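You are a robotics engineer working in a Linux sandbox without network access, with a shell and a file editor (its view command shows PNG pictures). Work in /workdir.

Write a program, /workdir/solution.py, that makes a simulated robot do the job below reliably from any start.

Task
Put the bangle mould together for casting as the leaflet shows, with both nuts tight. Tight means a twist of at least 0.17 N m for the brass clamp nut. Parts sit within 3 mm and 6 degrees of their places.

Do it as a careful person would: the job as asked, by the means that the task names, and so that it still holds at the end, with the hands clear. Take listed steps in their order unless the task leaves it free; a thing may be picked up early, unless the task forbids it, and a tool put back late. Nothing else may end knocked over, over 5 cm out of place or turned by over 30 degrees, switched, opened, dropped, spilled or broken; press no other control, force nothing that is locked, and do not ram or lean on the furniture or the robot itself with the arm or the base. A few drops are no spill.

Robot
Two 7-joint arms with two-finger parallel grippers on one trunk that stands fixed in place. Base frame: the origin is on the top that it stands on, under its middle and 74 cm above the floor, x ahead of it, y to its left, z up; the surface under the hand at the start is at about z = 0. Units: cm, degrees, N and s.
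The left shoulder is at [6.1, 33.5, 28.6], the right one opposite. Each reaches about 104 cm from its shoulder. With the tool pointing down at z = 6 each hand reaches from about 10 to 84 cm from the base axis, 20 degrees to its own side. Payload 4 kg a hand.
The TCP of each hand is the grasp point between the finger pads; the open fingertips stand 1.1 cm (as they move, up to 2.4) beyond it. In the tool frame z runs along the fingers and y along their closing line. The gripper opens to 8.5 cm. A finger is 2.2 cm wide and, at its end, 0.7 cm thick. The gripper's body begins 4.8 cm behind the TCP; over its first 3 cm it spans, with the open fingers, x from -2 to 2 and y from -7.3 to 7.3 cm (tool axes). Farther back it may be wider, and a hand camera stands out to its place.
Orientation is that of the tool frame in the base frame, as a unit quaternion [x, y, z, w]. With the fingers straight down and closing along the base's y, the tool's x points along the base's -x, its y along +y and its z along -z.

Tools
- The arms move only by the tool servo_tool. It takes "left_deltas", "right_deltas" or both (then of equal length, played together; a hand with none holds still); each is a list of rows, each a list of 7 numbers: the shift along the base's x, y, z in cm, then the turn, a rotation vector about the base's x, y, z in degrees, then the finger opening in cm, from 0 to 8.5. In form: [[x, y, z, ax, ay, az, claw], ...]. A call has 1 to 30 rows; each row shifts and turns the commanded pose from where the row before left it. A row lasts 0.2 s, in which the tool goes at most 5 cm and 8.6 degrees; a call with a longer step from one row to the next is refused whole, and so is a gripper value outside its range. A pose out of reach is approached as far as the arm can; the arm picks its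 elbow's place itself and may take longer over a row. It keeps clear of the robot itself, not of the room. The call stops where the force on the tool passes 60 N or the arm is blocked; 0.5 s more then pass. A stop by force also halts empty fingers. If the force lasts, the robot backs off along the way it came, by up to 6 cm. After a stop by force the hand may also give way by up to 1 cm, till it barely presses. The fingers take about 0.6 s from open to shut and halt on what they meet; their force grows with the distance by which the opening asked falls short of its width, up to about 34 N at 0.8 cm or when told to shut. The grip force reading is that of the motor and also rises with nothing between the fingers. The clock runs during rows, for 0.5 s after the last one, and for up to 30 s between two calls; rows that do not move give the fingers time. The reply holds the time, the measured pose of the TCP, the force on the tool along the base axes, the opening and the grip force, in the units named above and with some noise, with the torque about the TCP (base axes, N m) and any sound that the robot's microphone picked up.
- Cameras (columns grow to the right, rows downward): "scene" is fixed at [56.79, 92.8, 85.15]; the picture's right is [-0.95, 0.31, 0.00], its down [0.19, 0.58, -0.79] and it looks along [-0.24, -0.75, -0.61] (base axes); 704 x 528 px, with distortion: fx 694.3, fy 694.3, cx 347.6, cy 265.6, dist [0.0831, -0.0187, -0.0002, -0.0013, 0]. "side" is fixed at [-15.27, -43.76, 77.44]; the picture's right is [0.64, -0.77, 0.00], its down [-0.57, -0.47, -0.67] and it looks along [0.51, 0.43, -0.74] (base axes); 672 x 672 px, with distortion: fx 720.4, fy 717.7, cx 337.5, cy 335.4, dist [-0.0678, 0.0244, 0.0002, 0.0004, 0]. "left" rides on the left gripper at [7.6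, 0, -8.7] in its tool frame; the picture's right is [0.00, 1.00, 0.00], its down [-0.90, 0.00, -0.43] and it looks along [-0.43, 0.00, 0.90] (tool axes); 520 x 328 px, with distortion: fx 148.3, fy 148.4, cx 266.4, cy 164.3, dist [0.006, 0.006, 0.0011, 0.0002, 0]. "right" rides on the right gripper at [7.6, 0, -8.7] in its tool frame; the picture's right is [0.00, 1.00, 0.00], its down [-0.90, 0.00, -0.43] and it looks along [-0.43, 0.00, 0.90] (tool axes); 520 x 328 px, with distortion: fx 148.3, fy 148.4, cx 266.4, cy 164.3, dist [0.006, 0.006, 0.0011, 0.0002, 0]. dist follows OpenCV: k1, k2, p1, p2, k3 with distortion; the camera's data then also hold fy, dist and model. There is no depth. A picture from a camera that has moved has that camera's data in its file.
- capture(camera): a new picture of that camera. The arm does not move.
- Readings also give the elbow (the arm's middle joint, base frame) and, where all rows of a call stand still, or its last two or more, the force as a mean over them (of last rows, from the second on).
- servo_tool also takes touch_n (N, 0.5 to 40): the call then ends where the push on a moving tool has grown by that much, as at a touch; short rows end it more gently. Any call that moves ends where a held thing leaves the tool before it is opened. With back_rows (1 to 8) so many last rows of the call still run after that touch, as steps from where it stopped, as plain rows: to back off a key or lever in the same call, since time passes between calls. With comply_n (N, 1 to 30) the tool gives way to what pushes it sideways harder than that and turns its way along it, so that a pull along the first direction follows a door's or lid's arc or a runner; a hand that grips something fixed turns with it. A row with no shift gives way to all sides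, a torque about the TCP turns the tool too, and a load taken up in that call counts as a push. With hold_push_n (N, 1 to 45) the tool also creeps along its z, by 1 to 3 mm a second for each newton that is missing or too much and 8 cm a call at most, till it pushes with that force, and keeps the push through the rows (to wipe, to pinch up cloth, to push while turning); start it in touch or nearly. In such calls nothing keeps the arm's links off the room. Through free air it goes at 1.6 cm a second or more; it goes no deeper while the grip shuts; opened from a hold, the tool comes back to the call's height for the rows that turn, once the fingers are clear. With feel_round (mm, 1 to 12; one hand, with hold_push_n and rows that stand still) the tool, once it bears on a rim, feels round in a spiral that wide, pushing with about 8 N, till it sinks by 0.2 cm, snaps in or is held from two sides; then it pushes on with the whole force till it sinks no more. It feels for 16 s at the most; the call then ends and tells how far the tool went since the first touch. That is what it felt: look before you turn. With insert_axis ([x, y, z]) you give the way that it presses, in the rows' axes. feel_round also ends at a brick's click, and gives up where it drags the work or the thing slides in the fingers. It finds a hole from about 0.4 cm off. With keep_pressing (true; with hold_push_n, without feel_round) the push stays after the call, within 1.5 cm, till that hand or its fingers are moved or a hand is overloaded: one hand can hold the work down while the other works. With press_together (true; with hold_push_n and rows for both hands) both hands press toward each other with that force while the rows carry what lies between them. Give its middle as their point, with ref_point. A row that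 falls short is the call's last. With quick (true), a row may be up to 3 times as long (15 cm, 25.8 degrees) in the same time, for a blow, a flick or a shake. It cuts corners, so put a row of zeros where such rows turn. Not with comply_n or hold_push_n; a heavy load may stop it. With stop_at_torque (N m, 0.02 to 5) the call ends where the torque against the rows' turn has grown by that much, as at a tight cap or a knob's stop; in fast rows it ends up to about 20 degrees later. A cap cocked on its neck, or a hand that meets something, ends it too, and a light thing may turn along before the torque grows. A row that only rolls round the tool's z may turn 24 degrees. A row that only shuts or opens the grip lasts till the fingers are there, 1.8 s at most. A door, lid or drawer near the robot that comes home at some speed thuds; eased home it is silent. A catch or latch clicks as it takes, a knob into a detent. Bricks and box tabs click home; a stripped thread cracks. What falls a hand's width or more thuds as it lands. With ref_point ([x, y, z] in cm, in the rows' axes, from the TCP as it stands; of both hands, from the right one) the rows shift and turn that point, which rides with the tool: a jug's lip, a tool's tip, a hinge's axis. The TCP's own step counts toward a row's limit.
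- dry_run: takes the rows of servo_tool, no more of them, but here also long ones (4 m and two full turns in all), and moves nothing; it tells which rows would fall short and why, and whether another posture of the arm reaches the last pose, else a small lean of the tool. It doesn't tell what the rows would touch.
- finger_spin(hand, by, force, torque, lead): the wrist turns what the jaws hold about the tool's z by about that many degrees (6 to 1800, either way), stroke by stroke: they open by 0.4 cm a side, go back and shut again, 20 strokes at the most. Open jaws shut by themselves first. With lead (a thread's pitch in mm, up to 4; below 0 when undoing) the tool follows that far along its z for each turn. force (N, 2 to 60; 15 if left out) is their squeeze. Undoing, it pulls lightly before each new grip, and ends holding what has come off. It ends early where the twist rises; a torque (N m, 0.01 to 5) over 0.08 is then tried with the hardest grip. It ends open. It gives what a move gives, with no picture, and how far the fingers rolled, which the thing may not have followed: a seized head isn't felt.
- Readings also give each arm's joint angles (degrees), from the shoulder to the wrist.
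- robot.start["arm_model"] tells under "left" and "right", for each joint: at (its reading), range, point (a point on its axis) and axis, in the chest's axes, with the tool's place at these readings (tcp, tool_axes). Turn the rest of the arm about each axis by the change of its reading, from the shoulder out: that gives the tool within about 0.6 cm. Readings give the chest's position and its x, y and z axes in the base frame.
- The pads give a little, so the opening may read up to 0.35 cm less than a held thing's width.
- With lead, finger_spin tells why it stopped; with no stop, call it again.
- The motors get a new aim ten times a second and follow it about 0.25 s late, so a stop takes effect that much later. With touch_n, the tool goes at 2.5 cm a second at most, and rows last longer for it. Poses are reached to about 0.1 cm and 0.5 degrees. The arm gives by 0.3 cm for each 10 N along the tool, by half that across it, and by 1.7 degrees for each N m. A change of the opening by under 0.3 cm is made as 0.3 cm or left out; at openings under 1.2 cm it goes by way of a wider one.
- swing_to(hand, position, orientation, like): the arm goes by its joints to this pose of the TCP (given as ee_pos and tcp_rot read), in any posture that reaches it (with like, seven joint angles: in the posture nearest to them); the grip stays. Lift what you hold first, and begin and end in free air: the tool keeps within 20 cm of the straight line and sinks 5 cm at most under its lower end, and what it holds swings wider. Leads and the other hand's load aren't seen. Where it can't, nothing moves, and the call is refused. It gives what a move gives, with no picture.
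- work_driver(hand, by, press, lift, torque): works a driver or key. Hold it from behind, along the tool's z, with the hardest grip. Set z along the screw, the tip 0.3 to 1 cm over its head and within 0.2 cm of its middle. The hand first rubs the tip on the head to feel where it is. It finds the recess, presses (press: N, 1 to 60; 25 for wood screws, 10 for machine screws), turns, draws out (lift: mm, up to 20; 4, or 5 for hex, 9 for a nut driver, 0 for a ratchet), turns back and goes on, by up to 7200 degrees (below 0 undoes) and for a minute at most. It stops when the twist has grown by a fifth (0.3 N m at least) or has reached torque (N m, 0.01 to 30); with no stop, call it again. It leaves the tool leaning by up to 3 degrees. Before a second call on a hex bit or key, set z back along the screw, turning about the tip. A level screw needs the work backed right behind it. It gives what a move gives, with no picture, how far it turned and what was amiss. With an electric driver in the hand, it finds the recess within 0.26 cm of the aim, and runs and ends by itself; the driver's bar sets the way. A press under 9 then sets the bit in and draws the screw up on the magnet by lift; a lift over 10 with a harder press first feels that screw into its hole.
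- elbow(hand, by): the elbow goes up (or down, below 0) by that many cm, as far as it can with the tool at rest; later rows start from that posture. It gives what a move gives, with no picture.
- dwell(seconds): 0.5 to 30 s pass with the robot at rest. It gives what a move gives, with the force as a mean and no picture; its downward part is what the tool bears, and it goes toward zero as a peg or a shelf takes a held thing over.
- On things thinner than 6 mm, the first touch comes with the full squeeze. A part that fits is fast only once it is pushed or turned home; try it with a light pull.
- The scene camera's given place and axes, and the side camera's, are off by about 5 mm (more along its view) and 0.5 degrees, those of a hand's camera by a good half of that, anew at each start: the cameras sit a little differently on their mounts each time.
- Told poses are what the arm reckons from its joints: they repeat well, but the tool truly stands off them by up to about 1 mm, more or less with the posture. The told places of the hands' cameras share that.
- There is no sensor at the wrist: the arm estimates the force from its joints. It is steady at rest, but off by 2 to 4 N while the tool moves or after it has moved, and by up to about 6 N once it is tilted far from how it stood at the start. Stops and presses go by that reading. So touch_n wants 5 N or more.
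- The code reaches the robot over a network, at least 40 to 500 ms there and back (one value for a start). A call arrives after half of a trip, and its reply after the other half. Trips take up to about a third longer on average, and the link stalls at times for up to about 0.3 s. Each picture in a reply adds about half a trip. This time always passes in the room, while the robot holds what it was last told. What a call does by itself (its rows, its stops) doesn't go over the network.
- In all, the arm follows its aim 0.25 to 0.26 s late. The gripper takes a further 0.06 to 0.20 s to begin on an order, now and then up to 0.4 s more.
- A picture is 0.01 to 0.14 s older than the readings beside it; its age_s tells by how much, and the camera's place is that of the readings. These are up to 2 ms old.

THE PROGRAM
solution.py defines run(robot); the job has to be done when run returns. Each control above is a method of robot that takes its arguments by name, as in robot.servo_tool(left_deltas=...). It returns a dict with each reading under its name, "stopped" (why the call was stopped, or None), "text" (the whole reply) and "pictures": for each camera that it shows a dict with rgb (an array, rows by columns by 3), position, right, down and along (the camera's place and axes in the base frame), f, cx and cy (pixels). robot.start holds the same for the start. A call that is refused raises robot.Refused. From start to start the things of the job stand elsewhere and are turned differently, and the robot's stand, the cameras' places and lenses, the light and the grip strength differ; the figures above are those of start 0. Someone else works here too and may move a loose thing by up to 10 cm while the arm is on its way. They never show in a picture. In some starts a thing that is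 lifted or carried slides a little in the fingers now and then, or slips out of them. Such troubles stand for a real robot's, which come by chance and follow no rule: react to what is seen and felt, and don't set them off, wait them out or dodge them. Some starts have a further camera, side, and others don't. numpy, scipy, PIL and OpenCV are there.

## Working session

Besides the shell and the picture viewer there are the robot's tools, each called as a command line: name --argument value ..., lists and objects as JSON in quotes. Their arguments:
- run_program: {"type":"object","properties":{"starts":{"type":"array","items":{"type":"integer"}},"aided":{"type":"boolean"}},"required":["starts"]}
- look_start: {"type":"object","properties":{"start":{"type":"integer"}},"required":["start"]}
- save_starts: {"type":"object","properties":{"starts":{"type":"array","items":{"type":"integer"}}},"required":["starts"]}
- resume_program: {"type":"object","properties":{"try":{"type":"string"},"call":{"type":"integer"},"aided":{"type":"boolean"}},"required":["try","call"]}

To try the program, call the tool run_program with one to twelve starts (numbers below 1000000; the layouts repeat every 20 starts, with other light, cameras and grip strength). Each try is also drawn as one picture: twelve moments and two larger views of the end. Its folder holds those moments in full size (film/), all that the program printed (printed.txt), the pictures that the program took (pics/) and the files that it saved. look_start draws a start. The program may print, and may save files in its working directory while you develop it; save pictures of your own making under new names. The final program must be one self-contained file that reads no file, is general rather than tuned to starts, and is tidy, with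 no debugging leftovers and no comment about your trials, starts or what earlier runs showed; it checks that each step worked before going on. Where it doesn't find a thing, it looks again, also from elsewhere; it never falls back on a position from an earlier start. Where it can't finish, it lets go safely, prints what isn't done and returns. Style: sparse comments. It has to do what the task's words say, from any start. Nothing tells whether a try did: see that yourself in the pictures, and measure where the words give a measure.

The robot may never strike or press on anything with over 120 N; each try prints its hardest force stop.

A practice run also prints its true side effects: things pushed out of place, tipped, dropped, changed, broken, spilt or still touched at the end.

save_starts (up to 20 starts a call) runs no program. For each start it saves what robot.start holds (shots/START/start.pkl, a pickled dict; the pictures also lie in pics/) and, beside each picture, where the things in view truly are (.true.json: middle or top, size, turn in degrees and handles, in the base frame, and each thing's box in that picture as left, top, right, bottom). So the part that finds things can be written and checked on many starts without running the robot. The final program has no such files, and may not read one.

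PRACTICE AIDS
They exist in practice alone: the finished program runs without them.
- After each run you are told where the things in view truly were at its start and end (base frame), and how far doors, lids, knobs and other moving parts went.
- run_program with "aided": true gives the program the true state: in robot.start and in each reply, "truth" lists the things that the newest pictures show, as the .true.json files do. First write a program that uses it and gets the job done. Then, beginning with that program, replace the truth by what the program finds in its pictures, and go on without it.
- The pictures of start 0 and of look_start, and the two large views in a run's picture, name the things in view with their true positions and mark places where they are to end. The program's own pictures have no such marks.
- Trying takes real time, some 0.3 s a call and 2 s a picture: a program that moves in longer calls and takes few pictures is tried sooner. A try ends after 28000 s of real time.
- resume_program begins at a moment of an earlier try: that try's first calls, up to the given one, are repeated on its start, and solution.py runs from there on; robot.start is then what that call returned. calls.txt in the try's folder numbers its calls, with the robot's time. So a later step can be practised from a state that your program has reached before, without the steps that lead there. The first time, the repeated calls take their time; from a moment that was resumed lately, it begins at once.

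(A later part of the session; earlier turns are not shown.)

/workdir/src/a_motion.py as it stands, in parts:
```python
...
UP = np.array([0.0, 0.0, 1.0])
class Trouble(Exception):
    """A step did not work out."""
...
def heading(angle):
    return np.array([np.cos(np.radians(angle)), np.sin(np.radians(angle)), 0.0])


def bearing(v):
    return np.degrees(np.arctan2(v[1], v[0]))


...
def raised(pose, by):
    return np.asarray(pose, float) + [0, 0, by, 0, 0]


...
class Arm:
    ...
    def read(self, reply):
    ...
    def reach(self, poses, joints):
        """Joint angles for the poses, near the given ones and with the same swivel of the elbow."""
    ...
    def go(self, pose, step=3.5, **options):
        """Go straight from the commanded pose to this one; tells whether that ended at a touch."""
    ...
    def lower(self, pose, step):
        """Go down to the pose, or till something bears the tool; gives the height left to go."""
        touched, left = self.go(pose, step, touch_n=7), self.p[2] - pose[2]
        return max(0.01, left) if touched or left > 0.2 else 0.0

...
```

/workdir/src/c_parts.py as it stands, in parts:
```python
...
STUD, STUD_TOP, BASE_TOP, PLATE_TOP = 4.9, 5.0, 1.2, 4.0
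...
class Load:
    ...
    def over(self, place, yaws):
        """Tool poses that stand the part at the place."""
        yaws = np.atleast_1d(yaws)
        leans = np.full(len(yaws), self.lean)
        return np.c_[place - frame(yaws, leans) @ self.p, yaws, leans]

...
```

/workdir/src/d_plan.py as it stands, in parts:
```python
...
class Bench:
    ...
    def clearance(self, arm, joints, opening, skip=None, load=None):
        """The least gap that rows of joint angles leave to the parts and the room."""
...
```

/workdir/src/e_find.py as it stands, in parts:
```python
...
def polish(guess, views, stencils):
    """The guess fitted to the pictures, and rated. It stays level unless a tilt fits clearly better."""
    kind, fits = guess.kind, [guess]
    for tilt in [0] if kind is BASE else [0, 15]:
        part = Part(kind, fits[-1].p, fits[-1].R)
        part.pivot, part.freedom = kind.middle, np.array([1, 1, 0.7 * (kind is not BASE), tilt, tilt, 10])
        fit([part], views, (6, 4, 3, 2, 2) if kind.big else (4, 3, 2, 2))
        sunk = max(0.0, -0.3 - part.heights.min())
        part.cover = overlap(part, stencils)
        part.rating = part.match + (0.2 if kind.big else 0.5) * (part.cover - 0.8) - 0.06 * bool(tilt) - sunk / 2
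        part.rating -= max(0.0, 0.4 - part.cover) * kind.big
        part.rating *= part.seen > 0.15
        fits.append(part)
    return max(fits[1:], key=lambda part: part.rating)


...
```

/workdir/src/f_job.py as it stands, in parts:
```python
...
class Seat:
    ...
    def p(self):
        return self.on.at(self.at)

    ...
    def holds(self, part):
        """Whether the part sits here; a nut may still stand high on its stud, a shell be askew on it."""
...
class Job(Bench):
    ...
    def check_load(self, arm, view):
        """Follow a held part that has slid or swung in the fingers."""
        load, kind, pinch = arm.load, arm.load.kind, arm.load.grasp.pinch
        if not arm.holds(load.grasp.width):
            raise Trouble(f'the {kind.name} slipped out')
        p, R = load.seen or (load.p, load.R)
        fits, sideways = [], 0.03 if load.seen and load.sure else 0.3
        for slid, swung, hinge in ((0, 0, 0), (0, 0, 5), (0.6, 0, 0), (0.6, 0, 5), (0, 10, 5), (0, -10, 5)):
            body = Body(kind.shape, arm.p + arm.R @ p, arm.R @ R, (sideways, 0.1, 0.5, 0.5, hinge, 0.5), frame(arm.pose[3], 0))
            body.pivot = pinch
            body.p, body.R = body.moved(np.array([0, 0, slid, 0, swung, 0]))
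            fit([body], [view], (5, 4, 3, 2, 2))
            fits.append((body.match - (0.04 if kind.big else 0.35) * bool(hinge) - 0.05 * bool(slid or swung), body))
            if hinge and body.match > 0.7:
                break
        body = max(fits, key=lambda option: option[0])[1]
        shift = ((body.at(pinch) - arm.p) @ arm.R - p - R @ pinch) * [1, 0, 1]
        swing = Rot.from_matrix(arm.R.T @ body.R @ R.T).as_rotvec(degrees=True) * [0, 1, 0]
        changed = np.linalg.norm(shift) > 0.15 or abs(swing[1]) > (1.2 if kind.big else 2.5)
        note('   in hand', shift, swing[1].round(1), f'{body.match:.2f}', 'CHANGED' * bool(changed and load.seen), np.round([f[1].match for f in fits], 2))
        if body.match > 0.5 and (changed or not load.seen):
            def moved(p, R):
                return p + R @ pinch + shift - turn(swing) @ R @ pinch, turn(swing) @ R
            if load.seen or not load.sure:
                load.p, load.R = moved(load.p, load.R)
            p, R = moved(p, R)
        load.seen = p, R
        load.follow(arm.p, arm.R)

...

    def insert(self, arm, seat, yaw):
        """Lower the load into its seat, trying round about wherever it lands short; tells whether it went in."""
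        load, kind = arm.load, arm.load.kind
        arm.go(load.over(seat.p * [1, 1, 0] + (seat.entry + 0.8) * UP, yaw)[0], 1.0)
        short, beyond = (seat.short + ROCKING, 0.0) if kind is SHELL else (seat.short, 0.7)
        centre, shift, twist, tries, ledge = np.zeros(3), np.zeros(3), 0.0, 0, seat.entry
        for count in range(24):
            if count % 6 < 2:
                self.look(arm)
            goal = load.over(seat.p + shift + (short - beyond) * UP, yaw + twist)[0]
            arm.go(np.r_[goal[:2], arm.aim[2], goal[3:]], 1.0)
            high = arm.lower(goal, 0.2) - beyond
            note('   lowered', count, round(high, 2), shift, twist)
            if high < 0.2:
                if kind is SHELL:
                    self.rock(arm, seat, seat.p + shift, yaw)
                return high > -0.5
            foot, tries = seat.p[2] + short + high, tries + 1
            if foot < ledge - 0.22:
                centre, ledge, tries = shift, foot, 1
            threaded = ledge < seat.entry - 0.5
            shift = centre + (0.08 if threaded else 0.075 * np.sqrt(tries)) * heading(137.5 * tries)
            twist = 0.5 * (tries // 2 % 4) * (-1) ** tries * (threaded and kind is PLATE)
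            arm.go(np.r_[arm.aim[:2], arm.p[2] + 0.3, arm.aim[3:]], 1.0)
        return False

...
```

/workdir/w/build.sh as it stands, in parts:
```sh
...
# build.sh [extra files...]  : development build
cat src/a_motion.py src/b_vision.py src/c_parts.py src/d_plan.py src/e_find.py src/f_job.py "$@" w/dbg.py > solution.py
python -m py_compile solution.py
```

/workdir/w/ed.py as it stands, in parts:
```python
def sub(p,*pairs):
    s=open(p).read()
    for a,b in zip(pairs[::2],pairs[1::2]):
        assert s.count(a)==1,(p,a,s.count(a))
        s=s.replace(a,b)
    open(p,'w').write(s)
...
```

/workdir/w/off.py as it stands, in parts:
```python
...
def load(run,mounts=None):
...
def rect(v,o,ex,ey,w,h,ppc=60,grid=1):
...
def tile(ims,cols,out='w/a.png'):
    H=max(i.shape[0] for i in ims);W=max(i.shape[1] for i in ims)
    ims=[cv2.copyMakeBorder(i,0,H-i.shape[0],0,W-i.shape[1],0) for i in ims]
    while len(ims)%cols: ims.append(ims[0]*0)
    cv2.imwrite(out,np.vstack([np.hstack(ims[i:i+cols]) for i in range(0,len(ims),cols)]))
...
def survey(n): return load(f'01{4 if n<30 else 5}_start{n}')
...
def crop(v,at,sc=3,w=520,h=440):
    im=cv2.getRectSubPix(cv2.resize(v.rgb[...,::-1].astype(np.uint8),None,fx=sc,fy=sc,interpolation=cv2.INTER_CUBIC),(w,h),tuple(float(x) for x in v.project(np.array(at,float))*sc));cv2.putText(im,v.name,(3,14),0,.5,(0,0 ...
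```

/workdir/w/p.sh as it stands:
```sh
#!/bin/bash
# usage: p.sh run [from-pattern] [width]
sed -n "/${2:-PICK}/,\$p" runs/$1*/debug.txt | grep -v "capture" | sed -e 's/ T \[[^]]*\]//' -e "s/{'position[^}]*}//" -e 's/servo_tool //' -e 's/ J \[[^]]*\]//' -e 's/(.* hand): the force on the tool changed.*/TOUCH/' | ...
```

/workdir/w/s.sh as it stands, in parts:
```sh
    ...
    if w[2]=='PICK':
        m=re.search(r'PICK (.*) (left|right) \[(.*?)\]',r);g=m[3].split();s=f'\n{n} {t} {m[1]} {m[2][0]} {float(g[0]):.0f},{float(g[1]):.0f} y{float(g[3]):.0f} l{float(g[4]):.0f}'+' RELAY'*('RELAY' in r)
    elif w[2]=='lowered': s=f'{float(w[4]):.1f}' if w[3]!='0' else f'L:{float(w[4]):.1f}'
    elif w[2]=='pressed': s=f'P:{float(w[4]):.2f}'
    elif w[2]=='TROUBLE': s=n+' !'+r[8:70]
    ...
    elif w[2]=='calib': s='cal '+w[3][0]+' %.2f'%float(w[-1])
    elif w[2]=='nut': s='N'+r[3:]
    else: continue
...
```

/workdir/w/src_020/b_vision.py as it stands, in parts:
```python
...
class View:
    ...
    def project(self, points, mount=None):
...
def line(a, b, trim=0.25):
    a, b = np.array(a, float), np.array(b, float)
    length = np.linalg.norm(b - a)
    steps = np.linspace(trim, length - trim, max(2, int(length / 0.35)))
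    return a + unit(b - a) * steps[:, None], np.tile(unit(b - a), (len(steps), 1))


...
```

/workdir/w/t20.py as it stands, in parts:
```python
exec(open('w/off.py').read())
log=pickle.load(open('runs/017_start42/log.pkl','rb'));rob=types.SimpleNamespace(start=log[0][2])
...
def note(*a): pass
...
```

View /workdir/runs/023_start52/film.png

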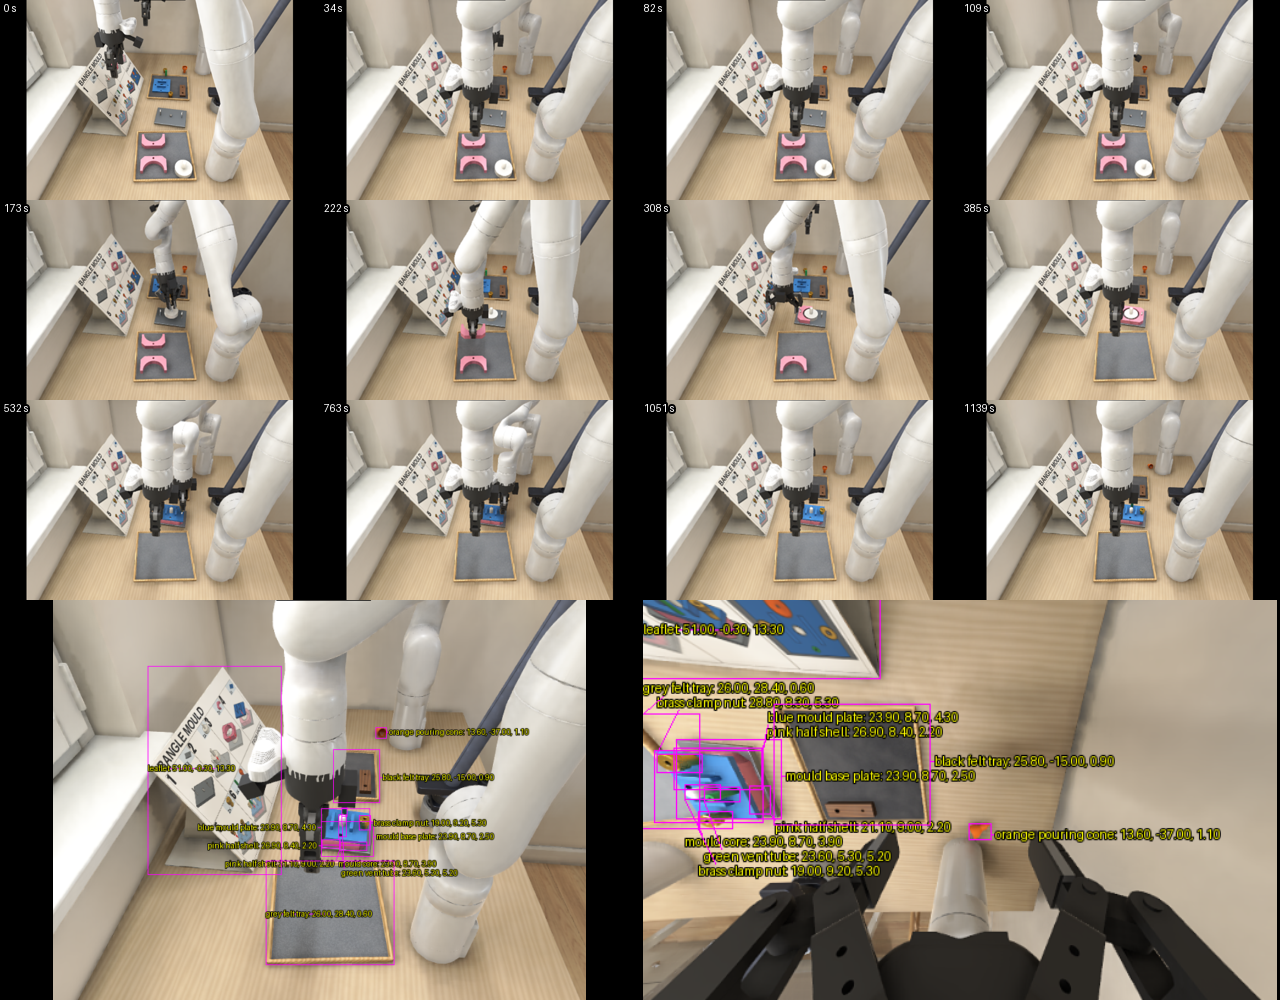

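```bash
cd /workdir; cat > w/t33.py <<'E'
exec(open('w/off.py').read())
a,V,log=load('023_start52')
ims=[]
ks=[k for k in V if k>=320]
print(ks)
for k in [ks[0],ks[2],ks[4]]+ks[-9:]:
    v=V[k];im=v.rgb[...,::-1].astype(np.uint8).copy();u=v.project(np.array([17,-29.9,2.1]));cv2.circle(im,tuple(int(x) for x in u),14,(255,0,255),1);cv2.putText(im,v.name,(3,14),0,.5,(0,0,255),1);ims.append(im)
tile(ims,3)
E
python w/t33.py; w/p.sh 023_start52 "PICK vent" | sed 's/head pan.*\]//' | grep -av "in hand"| tail -62 | head -45 | cut -c1-170; grep -a "locate pouring" runs/023_start52/debug.txt | cut -c1-200
```

```text
[321, 325, 327, 329, 335, 337, 340, 342, 344, 346, 350, 362, 364, 366, 368, 370, 372]
  #345 1066.2 r  [23.64, 5.27, 9.52] F [-0.3, -0.2, -1.6] w 1.23 26.9
  #347 1068.2 r  [23.65, 5.28, 9.55] F [-0.3, -0.2, -1.7] w 1.23 26.6
  #348 1070.5 r {'touch_n': 7} [23.62, 5.34, 8.77] F [-0.7, -0.3, -0.3] w 1.23 26.7 stopped in row 7 TOUCH
   lowered 0 0.69 [0. 0. 0.] 0.0
  #349 1071.7 r  [23.63, 5.34, 9.15] F [0.5, -1.0, -0.8] w 1.23 26.6
  #351 1073.7 r  [23.63, 5.33, 9.13] F [0.5, -1.0, -0.8] w 1.23 26.5
  #352 1075.5 r {'touch_n': 7} [23.64, 5.33, 8.76] F [-0.5, -0.2, 0.0] w 1.23 26.3 stopped in row 5 TOUCH
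   lowered 1 0.35 [-0.06  0.05  0.  ] -0.0
  #353 1076.7 r  [23.63, 5.36, 9.15] F [-1.4, 0.2, -2.5] w 1.23 26.0
  #354 1078.0 r  [23.51, 5.44, 9.11] F [-1.2, -0.8, -2.0] w 1.23 26.5
  #355 1079.8 r {'touch_n': 7} [23.52, 5.34, 8.77] F [-1.0, -1.1, -1.6] w 1.23 26.1 stopped in row 5 TOUCH
   lowered 2 0.36 [-0.11  0.1   0.  ] -0.0
  #356 1081.0 r  [23.54, 5.4, 9.08] F [0.8, 0.0, -1.5] w 1.23 26.2
  #357 1082.3 r  [23.63, 5.31, 9.09] F [0.7, -0.1, -1.0] w 1.23 25.6
  #358 1084.9 r {'touch_n': 7} [23.63, 5.27, 8.03] F [-0.7, -0.9, 0.0] w 1.23 26.0 stopped in row 8 TOUCH
   lowered 3 -0.38 [-0.05 -0.05  0.  ] 0.0
  #359 1086.5 r  [23.63, 5.28, 8.03] F [-0.4, -0.8, -0.5] w 2.03 0.1
  #360 1088.6 r  [23.63, 5.25, 12.55] F [-0.4, -0.2, -1.9] w 2.03 0.1
   route 1.3 z13
  #361 1090.4 swing_to r  [22.88, -3.73, 13.11] F [-0.5, 0.3, -1.9] w 2.03 0.1
  #363 1092.9 r  [30.03, -1.12, 13.13] F [-0.2, 0.7, -0.5] w 8.51 0.1
  #365 1095.4 r  [23.59, 5.29, 13.07] F [-0.4, -1.0, -1.8] w 8.51 0.1
   track plate [-0.01 -0.01  0.  ] 0.06 m0.72 s0.66
   locate vent tube [23.57  5.27  5.15] t0 y-4.8 r0.85 m0.79 c0.77; [23.56  5.27  6.62] t0 y-4.8 r0.47 m0.52 c0.53;
PICK pouring cone right [ 17.54 -29.86   5.38 195.    30.  ] [ 14.87  34.18   0.   138.87   0.12  36.96   0.02]  
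   route 1.3 z10
  #367 1099.9 swing_to r  [15.24, -21.19, 10.43] F [2.1, -1.2, -0.9] w 8.51 0.1
  #369 1102.9 r  [25.34, -34.34, 10.39] F [1.1, -3.7, -1.4] w 8.51 0.1
  #371 1105.3 r  [17.53, -29.82, 10.4] F [2.1, -2.3, -0.6] w 8.51 0.0
   locate pouring cone [ 13.39 -36.87   1.01] t76 y117.2 r0.59 m0.60 c0.78; [ 12.53 -36.16   0.95] t76 y8.8 r0.34 m0.42 c0.62;
TROUBLE the pouring cone keeps moving
TROUBLE no hand can take the pouring cone where it is
TROUBLE no hand can take the pouring cone where it is
TROUBLE no hand can take the pouring cone where it is
TROUBLE no hand can take the pouring cone where it is
TROUBLE no hand can take the pouring cone where it is
TROUBLE no hand can take the pouring cone where it is
TROUBLE no hand can take the pouring cone where it is
TROUBLE no hand can take the pouring cone where it is
TROUBLE no hand can take the pouring cone where it is
TROUBLE no hand can take the pouring cone where it is
TROUBLE no hand can take the pouring cone where it is
TROUBLE no hand can take the pouring cone where it is
TROUBLE no hand can take the pouring cone where it is
TROUBLE no hand can take the pouring cone where it is
   locate pouring cone [ 16.97 -30.01   2.26] t0 y0.0 r0.78 m0.77 c0.81; [ 16.97 -30.01   2.27] t0 y0.0 r0.78 m0.77 c0.81;
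   locate pouring cone [ 13.39 -36.87   1.01] t76 y117.2 r0.59 m0.60 c0.78; [ 12.53 -36.16   0.95] t76 y8.8 r0.34 m0.42 c0.62;
```

View /workdir/w/a.png

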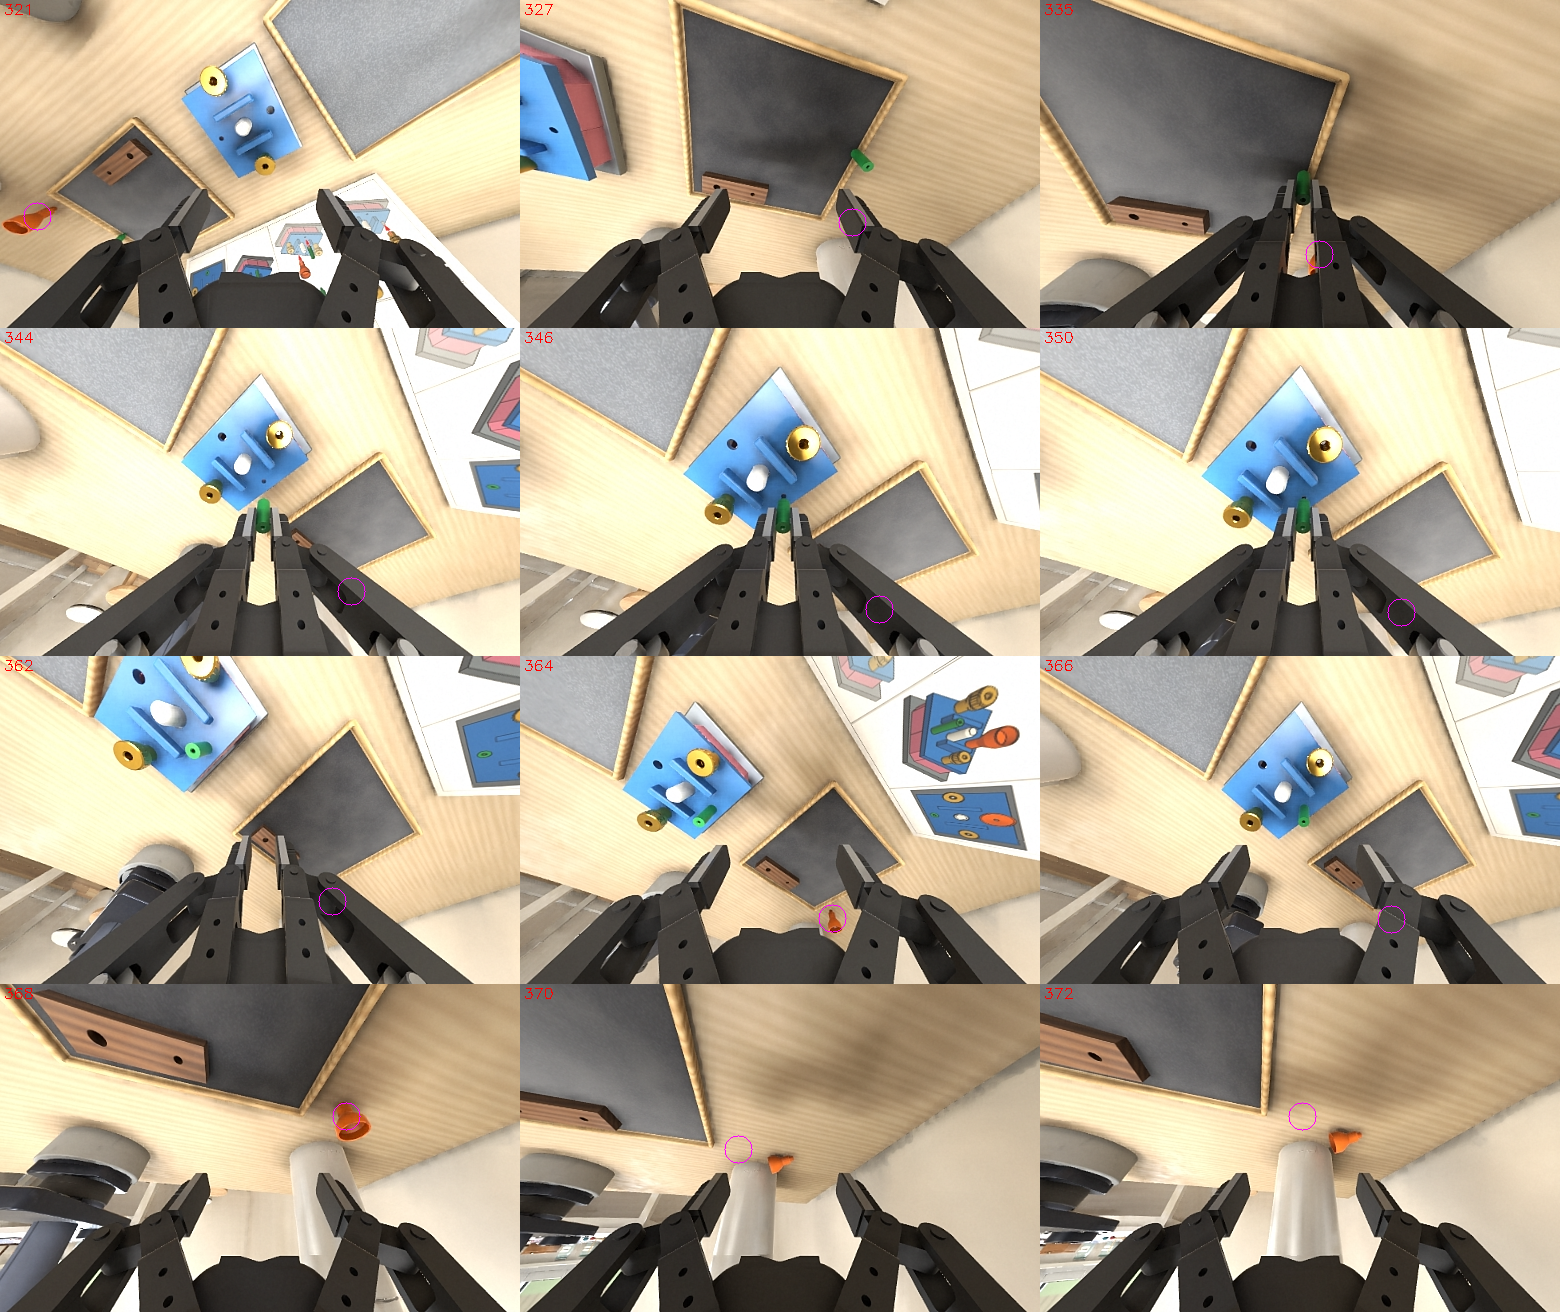

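```bash
cd /workdir; w/p.sh 023_start45 "PICK nut" | sed 's/head pan.*\]//' | head -60 | cut -c1-200; cat > w/t33.py <<'E'
exec(open('w/off.py').read())
a,V,log=load('023_start45')
ks=[k for k in V if 186<=k<=216];print(ks)
ims=[]
for k in ks:
    v=V[k];ims.append(crop(v,v.tool_p+v.tool_R@[0,0,3.0],4,380,380))
tile(ims,5)
E
python w/t33.py
```

```text
PICK nut right [ 16.38  -5.75   4.38 165.     0.  ] [ 68.9   28.75   0.   134.8    0.    16.45 -83.89]  
   route 1.3 z10
  #183 360.2 swing_to r  [18.68, 2.93, 10.49] F [-0.4, 0.2, -0.9] w 8.5 0.0
  #185 362.7 r  [20.84, -13.59, 10.49] F [-1.1, 0.5, -1.2] w 8.5 0.1
  #187 364.7 r  [16.34, -5.77, 10.47] F [-2.1, 0.4, -1.0] w 8.5 0.0
   locate nut [15.95 -5.84  1.67] t19 y-2.8 r0.65 m0.59 c0.76; [16.27 -5.8   1.78] t0 y-0.0 r0.60 m0.63 c0.74;
  #189 368.5 r  [16.36, -5.79, 10.48] F [-2.1, 0.4, -1.0] w 3.59 0.0
  #190 369.6 r  [16.36, -5.79, 10.48] F [-2.1, 0.4, -0.9] w 3.59 0.0
  #191 372.6 r {'touch_n': 7} [16.29, -5.78, 5.23] F [-2.6, -0.1, -0.3] w 3.55 0.2
  #192 374.5 r {'touch_n': 7} [16.31, -5.72, 4.17] F [-2.0, 2.7, 0.7] w 3.59 0.0
  #193 376.2 r  [16.31, -5.72, 4.18] F [-2.0, 2.8, 1.0] w 2.3 17.0
   in hand [ 0.06  0.   -0.08] -0.0 0.58  [0.58 0.65 0.37 0.45 0.78]
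  #195 378.1 r  [16.3, -5.75, 6.77] F [-3.6, 0.3, -2.4] w 2.3 16.8
   in hand [ 0.01 -0.   -0.03] 13.6 0.80 CHANGED [0.44 0.8 ]
   route 1.3 z14
  #197 379.9 r  [16.27, -5.8, 11.0] F [0.5, 1.5, 0.0] w 2.3 17.5
  #198 385.2 swing_to r  [29.17, 2.73, 13.53] F [-1.3, -0.6, 0.5] w 2.3 17.0
   in hand [ 0.01  0.   -0.05] -0.0 0.65  [0.65 0.65 0.4  0.48 0.61 0.71]
  #200 387.4 r  [35.48, 7.08, 13.58] F [-1.7, 0.5, -0.4] w 2.3 17.4
   in hand [0.01 0.   0.  ] 0.0 0.82  [0.82 0.83]
  #202 389.4 r  [27.6, 11.63, 13.56] F [-0.7, -0.1, -0.2] w 2.3 17.1
   in hand [0.01 0.   0.01] 0.0 0.80  [0.8  0.81]
   track plate [0.05 0.02 0.  ] 0.25 m0.63 s0.68
PLACE nut [ 27.62  11.59   8.58 240.    -2.3 ] [64.09 38.18  0.   96.65  0.24 42.88 -4.25]
  #204 391.5 r  [27.64, 11.65, 9.77] F [0.1, -0.3, 0.7] w 2.3 17.9
   in hand [ 0.    0.   -0.01] 0.0 0.76  [0.76 0.76]
  #206 392.9 r  [27.64, 11.66, 9.74] F [0.2, -0.1, 0.8] w 2.3 17.2
  #207 395.7 r {'touch_n': 7} [27.7, 11.71, 8.66] F [-2.2, 0.6, -0.8] w 2.26 16.9 stopped in row 10 TOUCH
   lowered 0 0.08 [0. 0. 0.] 0.0
  #208 397.1 r  [27.67, 11.67, 8.64] F [-1.2, -0.1, -0.6] w 3.16 0.1
  #209 399.0 r  [27.67, 11.67, 13.21] F [-1.4, 0.7, -1.2] w 3.16 0.0
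   route 1.3 z14
  #210 400.6 swing_to r  [29.17, 2.67, 13.62] F [-2.0, 0.7, -0.3] w 3.12 0.0
  #212 402.6 r  [35.42, 7.02, 13.58] F [-0.7, -0.5, 1.3] w 8.5 0.1
  #214 404.6 r  [27.54, 11.6, 13.59] F [-1.6, 0.0, -0.4] w 8.5 0.0
   track plate [-0.    0.04  0.  ] -0.20 m0.64 s0.81
   locate nut [35.58 15.96  1.11] t0 y-0.0 r0.34 m0.69 c0.12; [27.72 11.53  6.4 ] t0 y57.5 r0.16 m0.28 c0.00;
TROUBLE the nut is not where it was
   route 1.3 z25
  #216 411.0 swing_to r  [27.99, -34.05, 25.0] F [-1.6, 0.7, -0.5] w 8.5 0.0
   route 1.3 z22
  #217 416.3 swing_to l  [25.99, 3.94, 22.03] F [0.5, 0.0, 0.7] w 8.5 0.0
   route 1.3 z22
  #219 418.5 swing_to l  [25.99, 19.03, 22.02] F [-0.6, -1.2, -1.3] w 8.5 0.1
   route 1.3 z25
  #221 421.6 swing_to l  [28.0, 34.0, 25.02] F [0.2, -0.6, -0.4] w 8.5 0.0
   route 1.3 z22
  #223 427.2 swing_to r  [25.98, -3.99, 21.97] F [-1.5, 1.5, -0.7] w 8.5 0.1
   route 1.3 z22
  #225 429.5 swing_to r  [25.97, -19.02, 22.03] F [-1.6, 1.6, -0.5] w 8.5 0.0
   route 1.3 z25
  #227 432.6 swing_to r  [27.99, -34.03, 24.99] F [-0.1, 0.0, -1.1] w 8.5 0.1
   track plate [-0.14 -0.11  0.  ] -0.03 m0.71 s0.76
   locate nut [ 30.87 -28.46   1.46] t0 y0.0 r0.65 m0.76 c0.58; [ 30.87 -28.46   1.46] t0 y0.0 r0.64 m0.76 c0.58; [ 30.87 -28.46   1.46] t0 y0.0 r0.64 m0.76 c0.58;
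   locate vent tube [28.47 -6.56  2.56] t0 y0.0 r0.77 m0.77 c0.80; [28.47 -6.56  2.56] t0 y0.0 r0.77 m0.77 c0.80;
   locate pouring cone [ 25.27 -29.67   2.32] t0 y0.0 r0.59 m0.60 c0.77; [ 25.27 -29.67   2.32] t0 y0.0 r0.59 m0.60 c0.77;
PICK nut right [ 30.87 -28.46   4.05 225.     0.  ] [ 10.02  27.54   0.   141.81   0.    10.65  34.99]  
   route 1.3 z9
  #229 460.1 swing_to r  [37.18, -34.83, 9.07] F [-1.1, -0.3, 1.3] w 8.5 0.1
  #231 462.6 r  [30.82, -19.51, 9.04] F [-0.8, -0.3, 0.3] w 8.5 0.1
[186, 188, 194, 196, 199, 201, 203, 205, 211, 213, 215]
```

View /workdir/w/a.png

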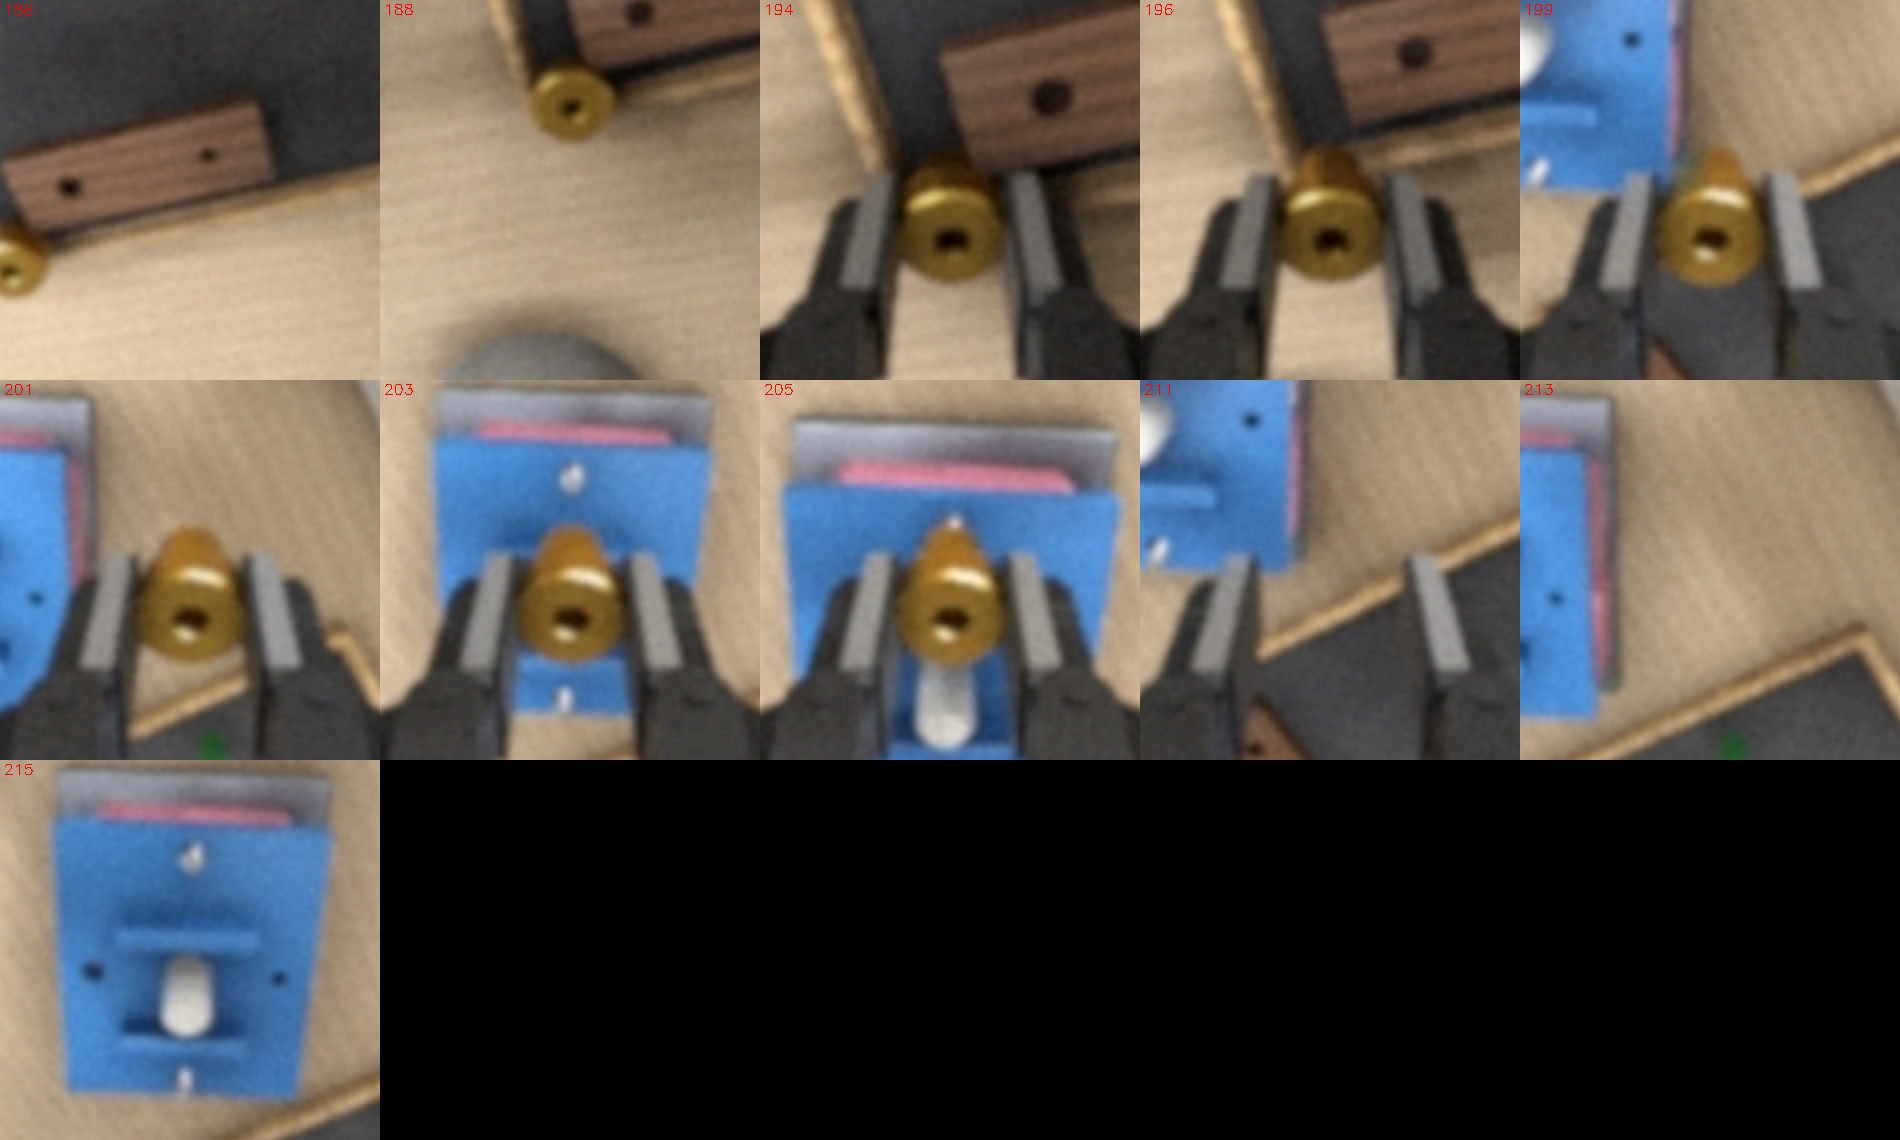

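```bash
cd /workdir; cat > w/e4.py <<'E'
exec(open('w/ed.py').read())
C,D,F,E,A='src/c_parts.py','src/d_plan.py','src/f_job.py','src/e_find.py','src/a_motion.py'
sub(E,"""        part.rating = part.match + (0.2 if kind.big else 0.5) * (part.cover - 0.8) - 0.06 * bool(tilt) - sunk / 2
""","""        doubt = (0.16 if part.upright and not kind.big else 0.06) * bool(tilt)
        part.rating = part.match + (0.2 if kind.big else 0.5) * (part.cover - 0.8) - doubt - sunk / 2
""")
sub(F,"    def insert(self, arm, seat, yaw):",'''    def gauge(self, arm, seat, yaw):
        """Touch the plate beside the seat with the load's foot, to learn how far down that stands."""
        load, aside = arm.load, 1.7 * heading(bearing(seat.p - seat.on.p) + 90)
        poses = np.concatenate([load.over((seat.p + way) * [1, 1, 0] + PLATE_TOP * UP, yaw) for way in (aside, -aside)])
        pose = poses[self.clearance(arm, arm.reach(poses, arm.joints), arm.opening, load.part).argmax()]
        arm.go(raised(pose, 2.0), 1.0)
        left = arm.lower(raised(pose, -0.9), 0.2)
        note('   gauge', round(left - 0.9, 2))
        if 0 < left < 1.8:
            load.p = load.p - (left - 0.9) * UP @ arm.R
        arm.go(raised(pose, 2.0), 1.0)

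    def insert(self, arm, seat, yaw):''',
"""        load, kind = arm.load, arm.load.kind
        arm.go(load.over(seat.p * [1, 1, 0]""","""        load, kind = arm.load, arm.load.kind
        if not kind.big:
            self.gauge(arm, seat, yaw)
        arm.go(load.over(seat.p * [1, 1, 0]""",
"            if count % 6 < 2:\n","            if kind.big and count % 6 < 2:\n",
"""            foot, tries = seat.p[2] + short + high, tries + 1
""","""            if not arm.holds(load.grasp.width):
                raise Trouble(f'the {kind.name} slipped out')
            foot, tries = seat.p[2] + short + high, tries + 1
""",
"return high > -0.5\n","return high > (-0.5 if kind.big else -0.3)\n")
sub('w/s.sh','\\|nut \\[" 400','\\|nut \\[\\|gauge\\|REVIEW" 400',"    elif w[2]=='pressed'","    elif w[2]=='gauge': s='G:'+w[3]\n    elif w[2]=='REVIEW': s=f'\\n{n} {t} REVIEW'\n    elif w[2]=='pressed'","s='N'+r[3:]","s='N%.2f/'%float(w[-2])+w[-1]","*('RELAY' in r)","*('RELAY' in r)+' CORNER'*('CORNER' in r)")
E
python w/e4.py; w/build.sh; python - <<'E'
import cv2,numpy as np
ims=[]
for n in range(20):
    im=cv2.imread(f'/workdir/shots/{n}/pics/000_scene.png');im=cv2.resize(im,(400,300),interpolation=cv2.INTER_AREA);cv2.putText(im,str(n),(3,20),0,.7,(0,0,255),2);ims.append(im)
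cv2.imwrite('/workdir/w/a.png',np.vstack([np.hstack(ims[i:i+5]) for i in range(0,20,5)]))
E
```

```text
(no output)
```

View /workdir/w/a.png

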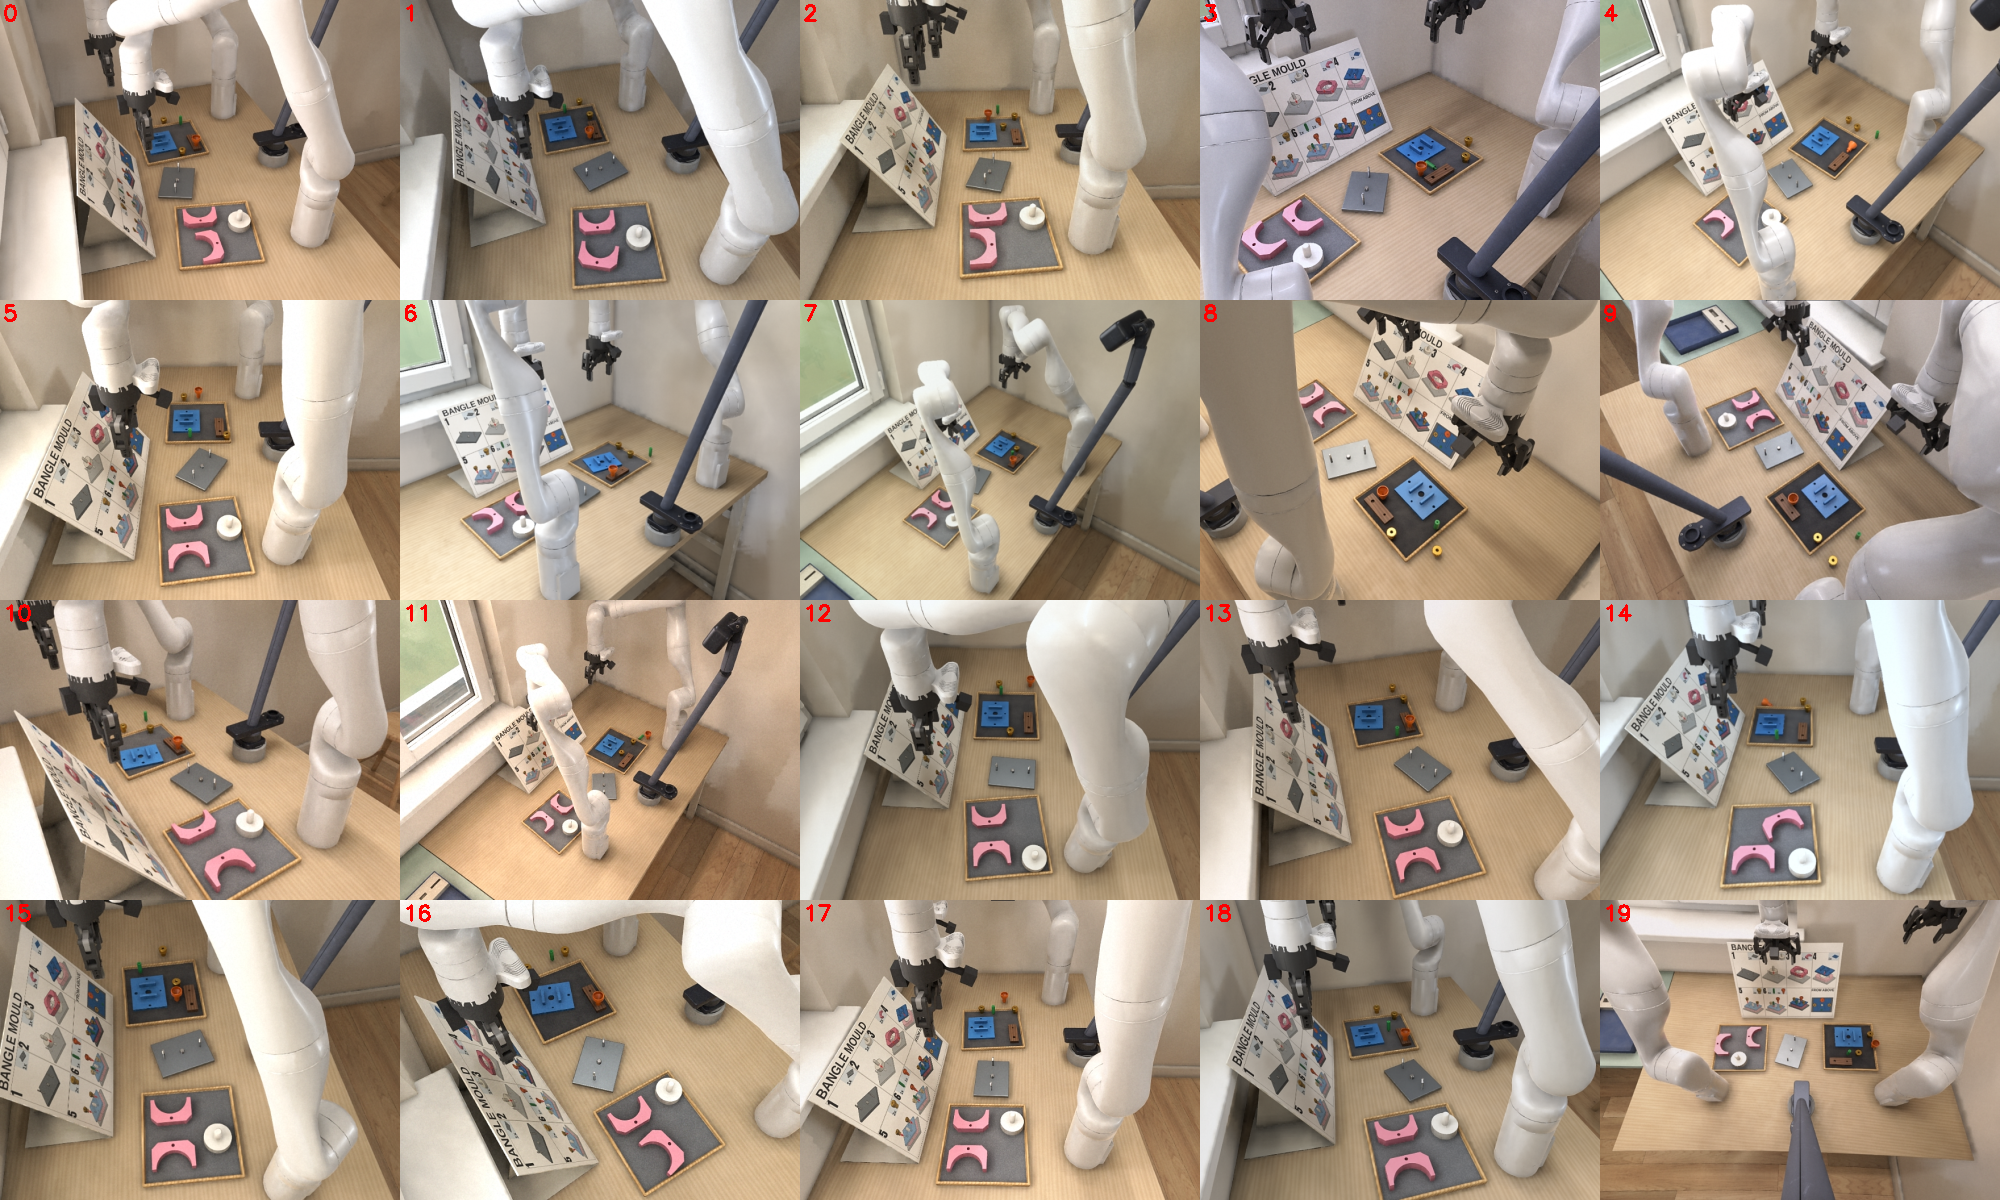

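```bash
cd /workdir; cat > w/t34.py <<'E'
exec(open('w/off.py').read())
ims=[]
for n in range(20,40):
    a,V,log=survey(n);vs=[v for v in V.values() if v.arm.side=='right'];v=min(vs,key=lambda v:v.tool_p[1])
    im=rect(v,[30,-55,0],[0,-1,0],[1,0,0],50,60,7,0)
    for y in (-50,-60,-70): cv2.line(im,((-y-30)*7,0),((-y-30)*7,420),(255,0,255),1)
    cv2.putText(im,str(n-20),(40,14),0,.5,(0,0,255),1);ims.append(im)
tile(ims,5)
E
python w/t34.py
```

```text
(no output)
```

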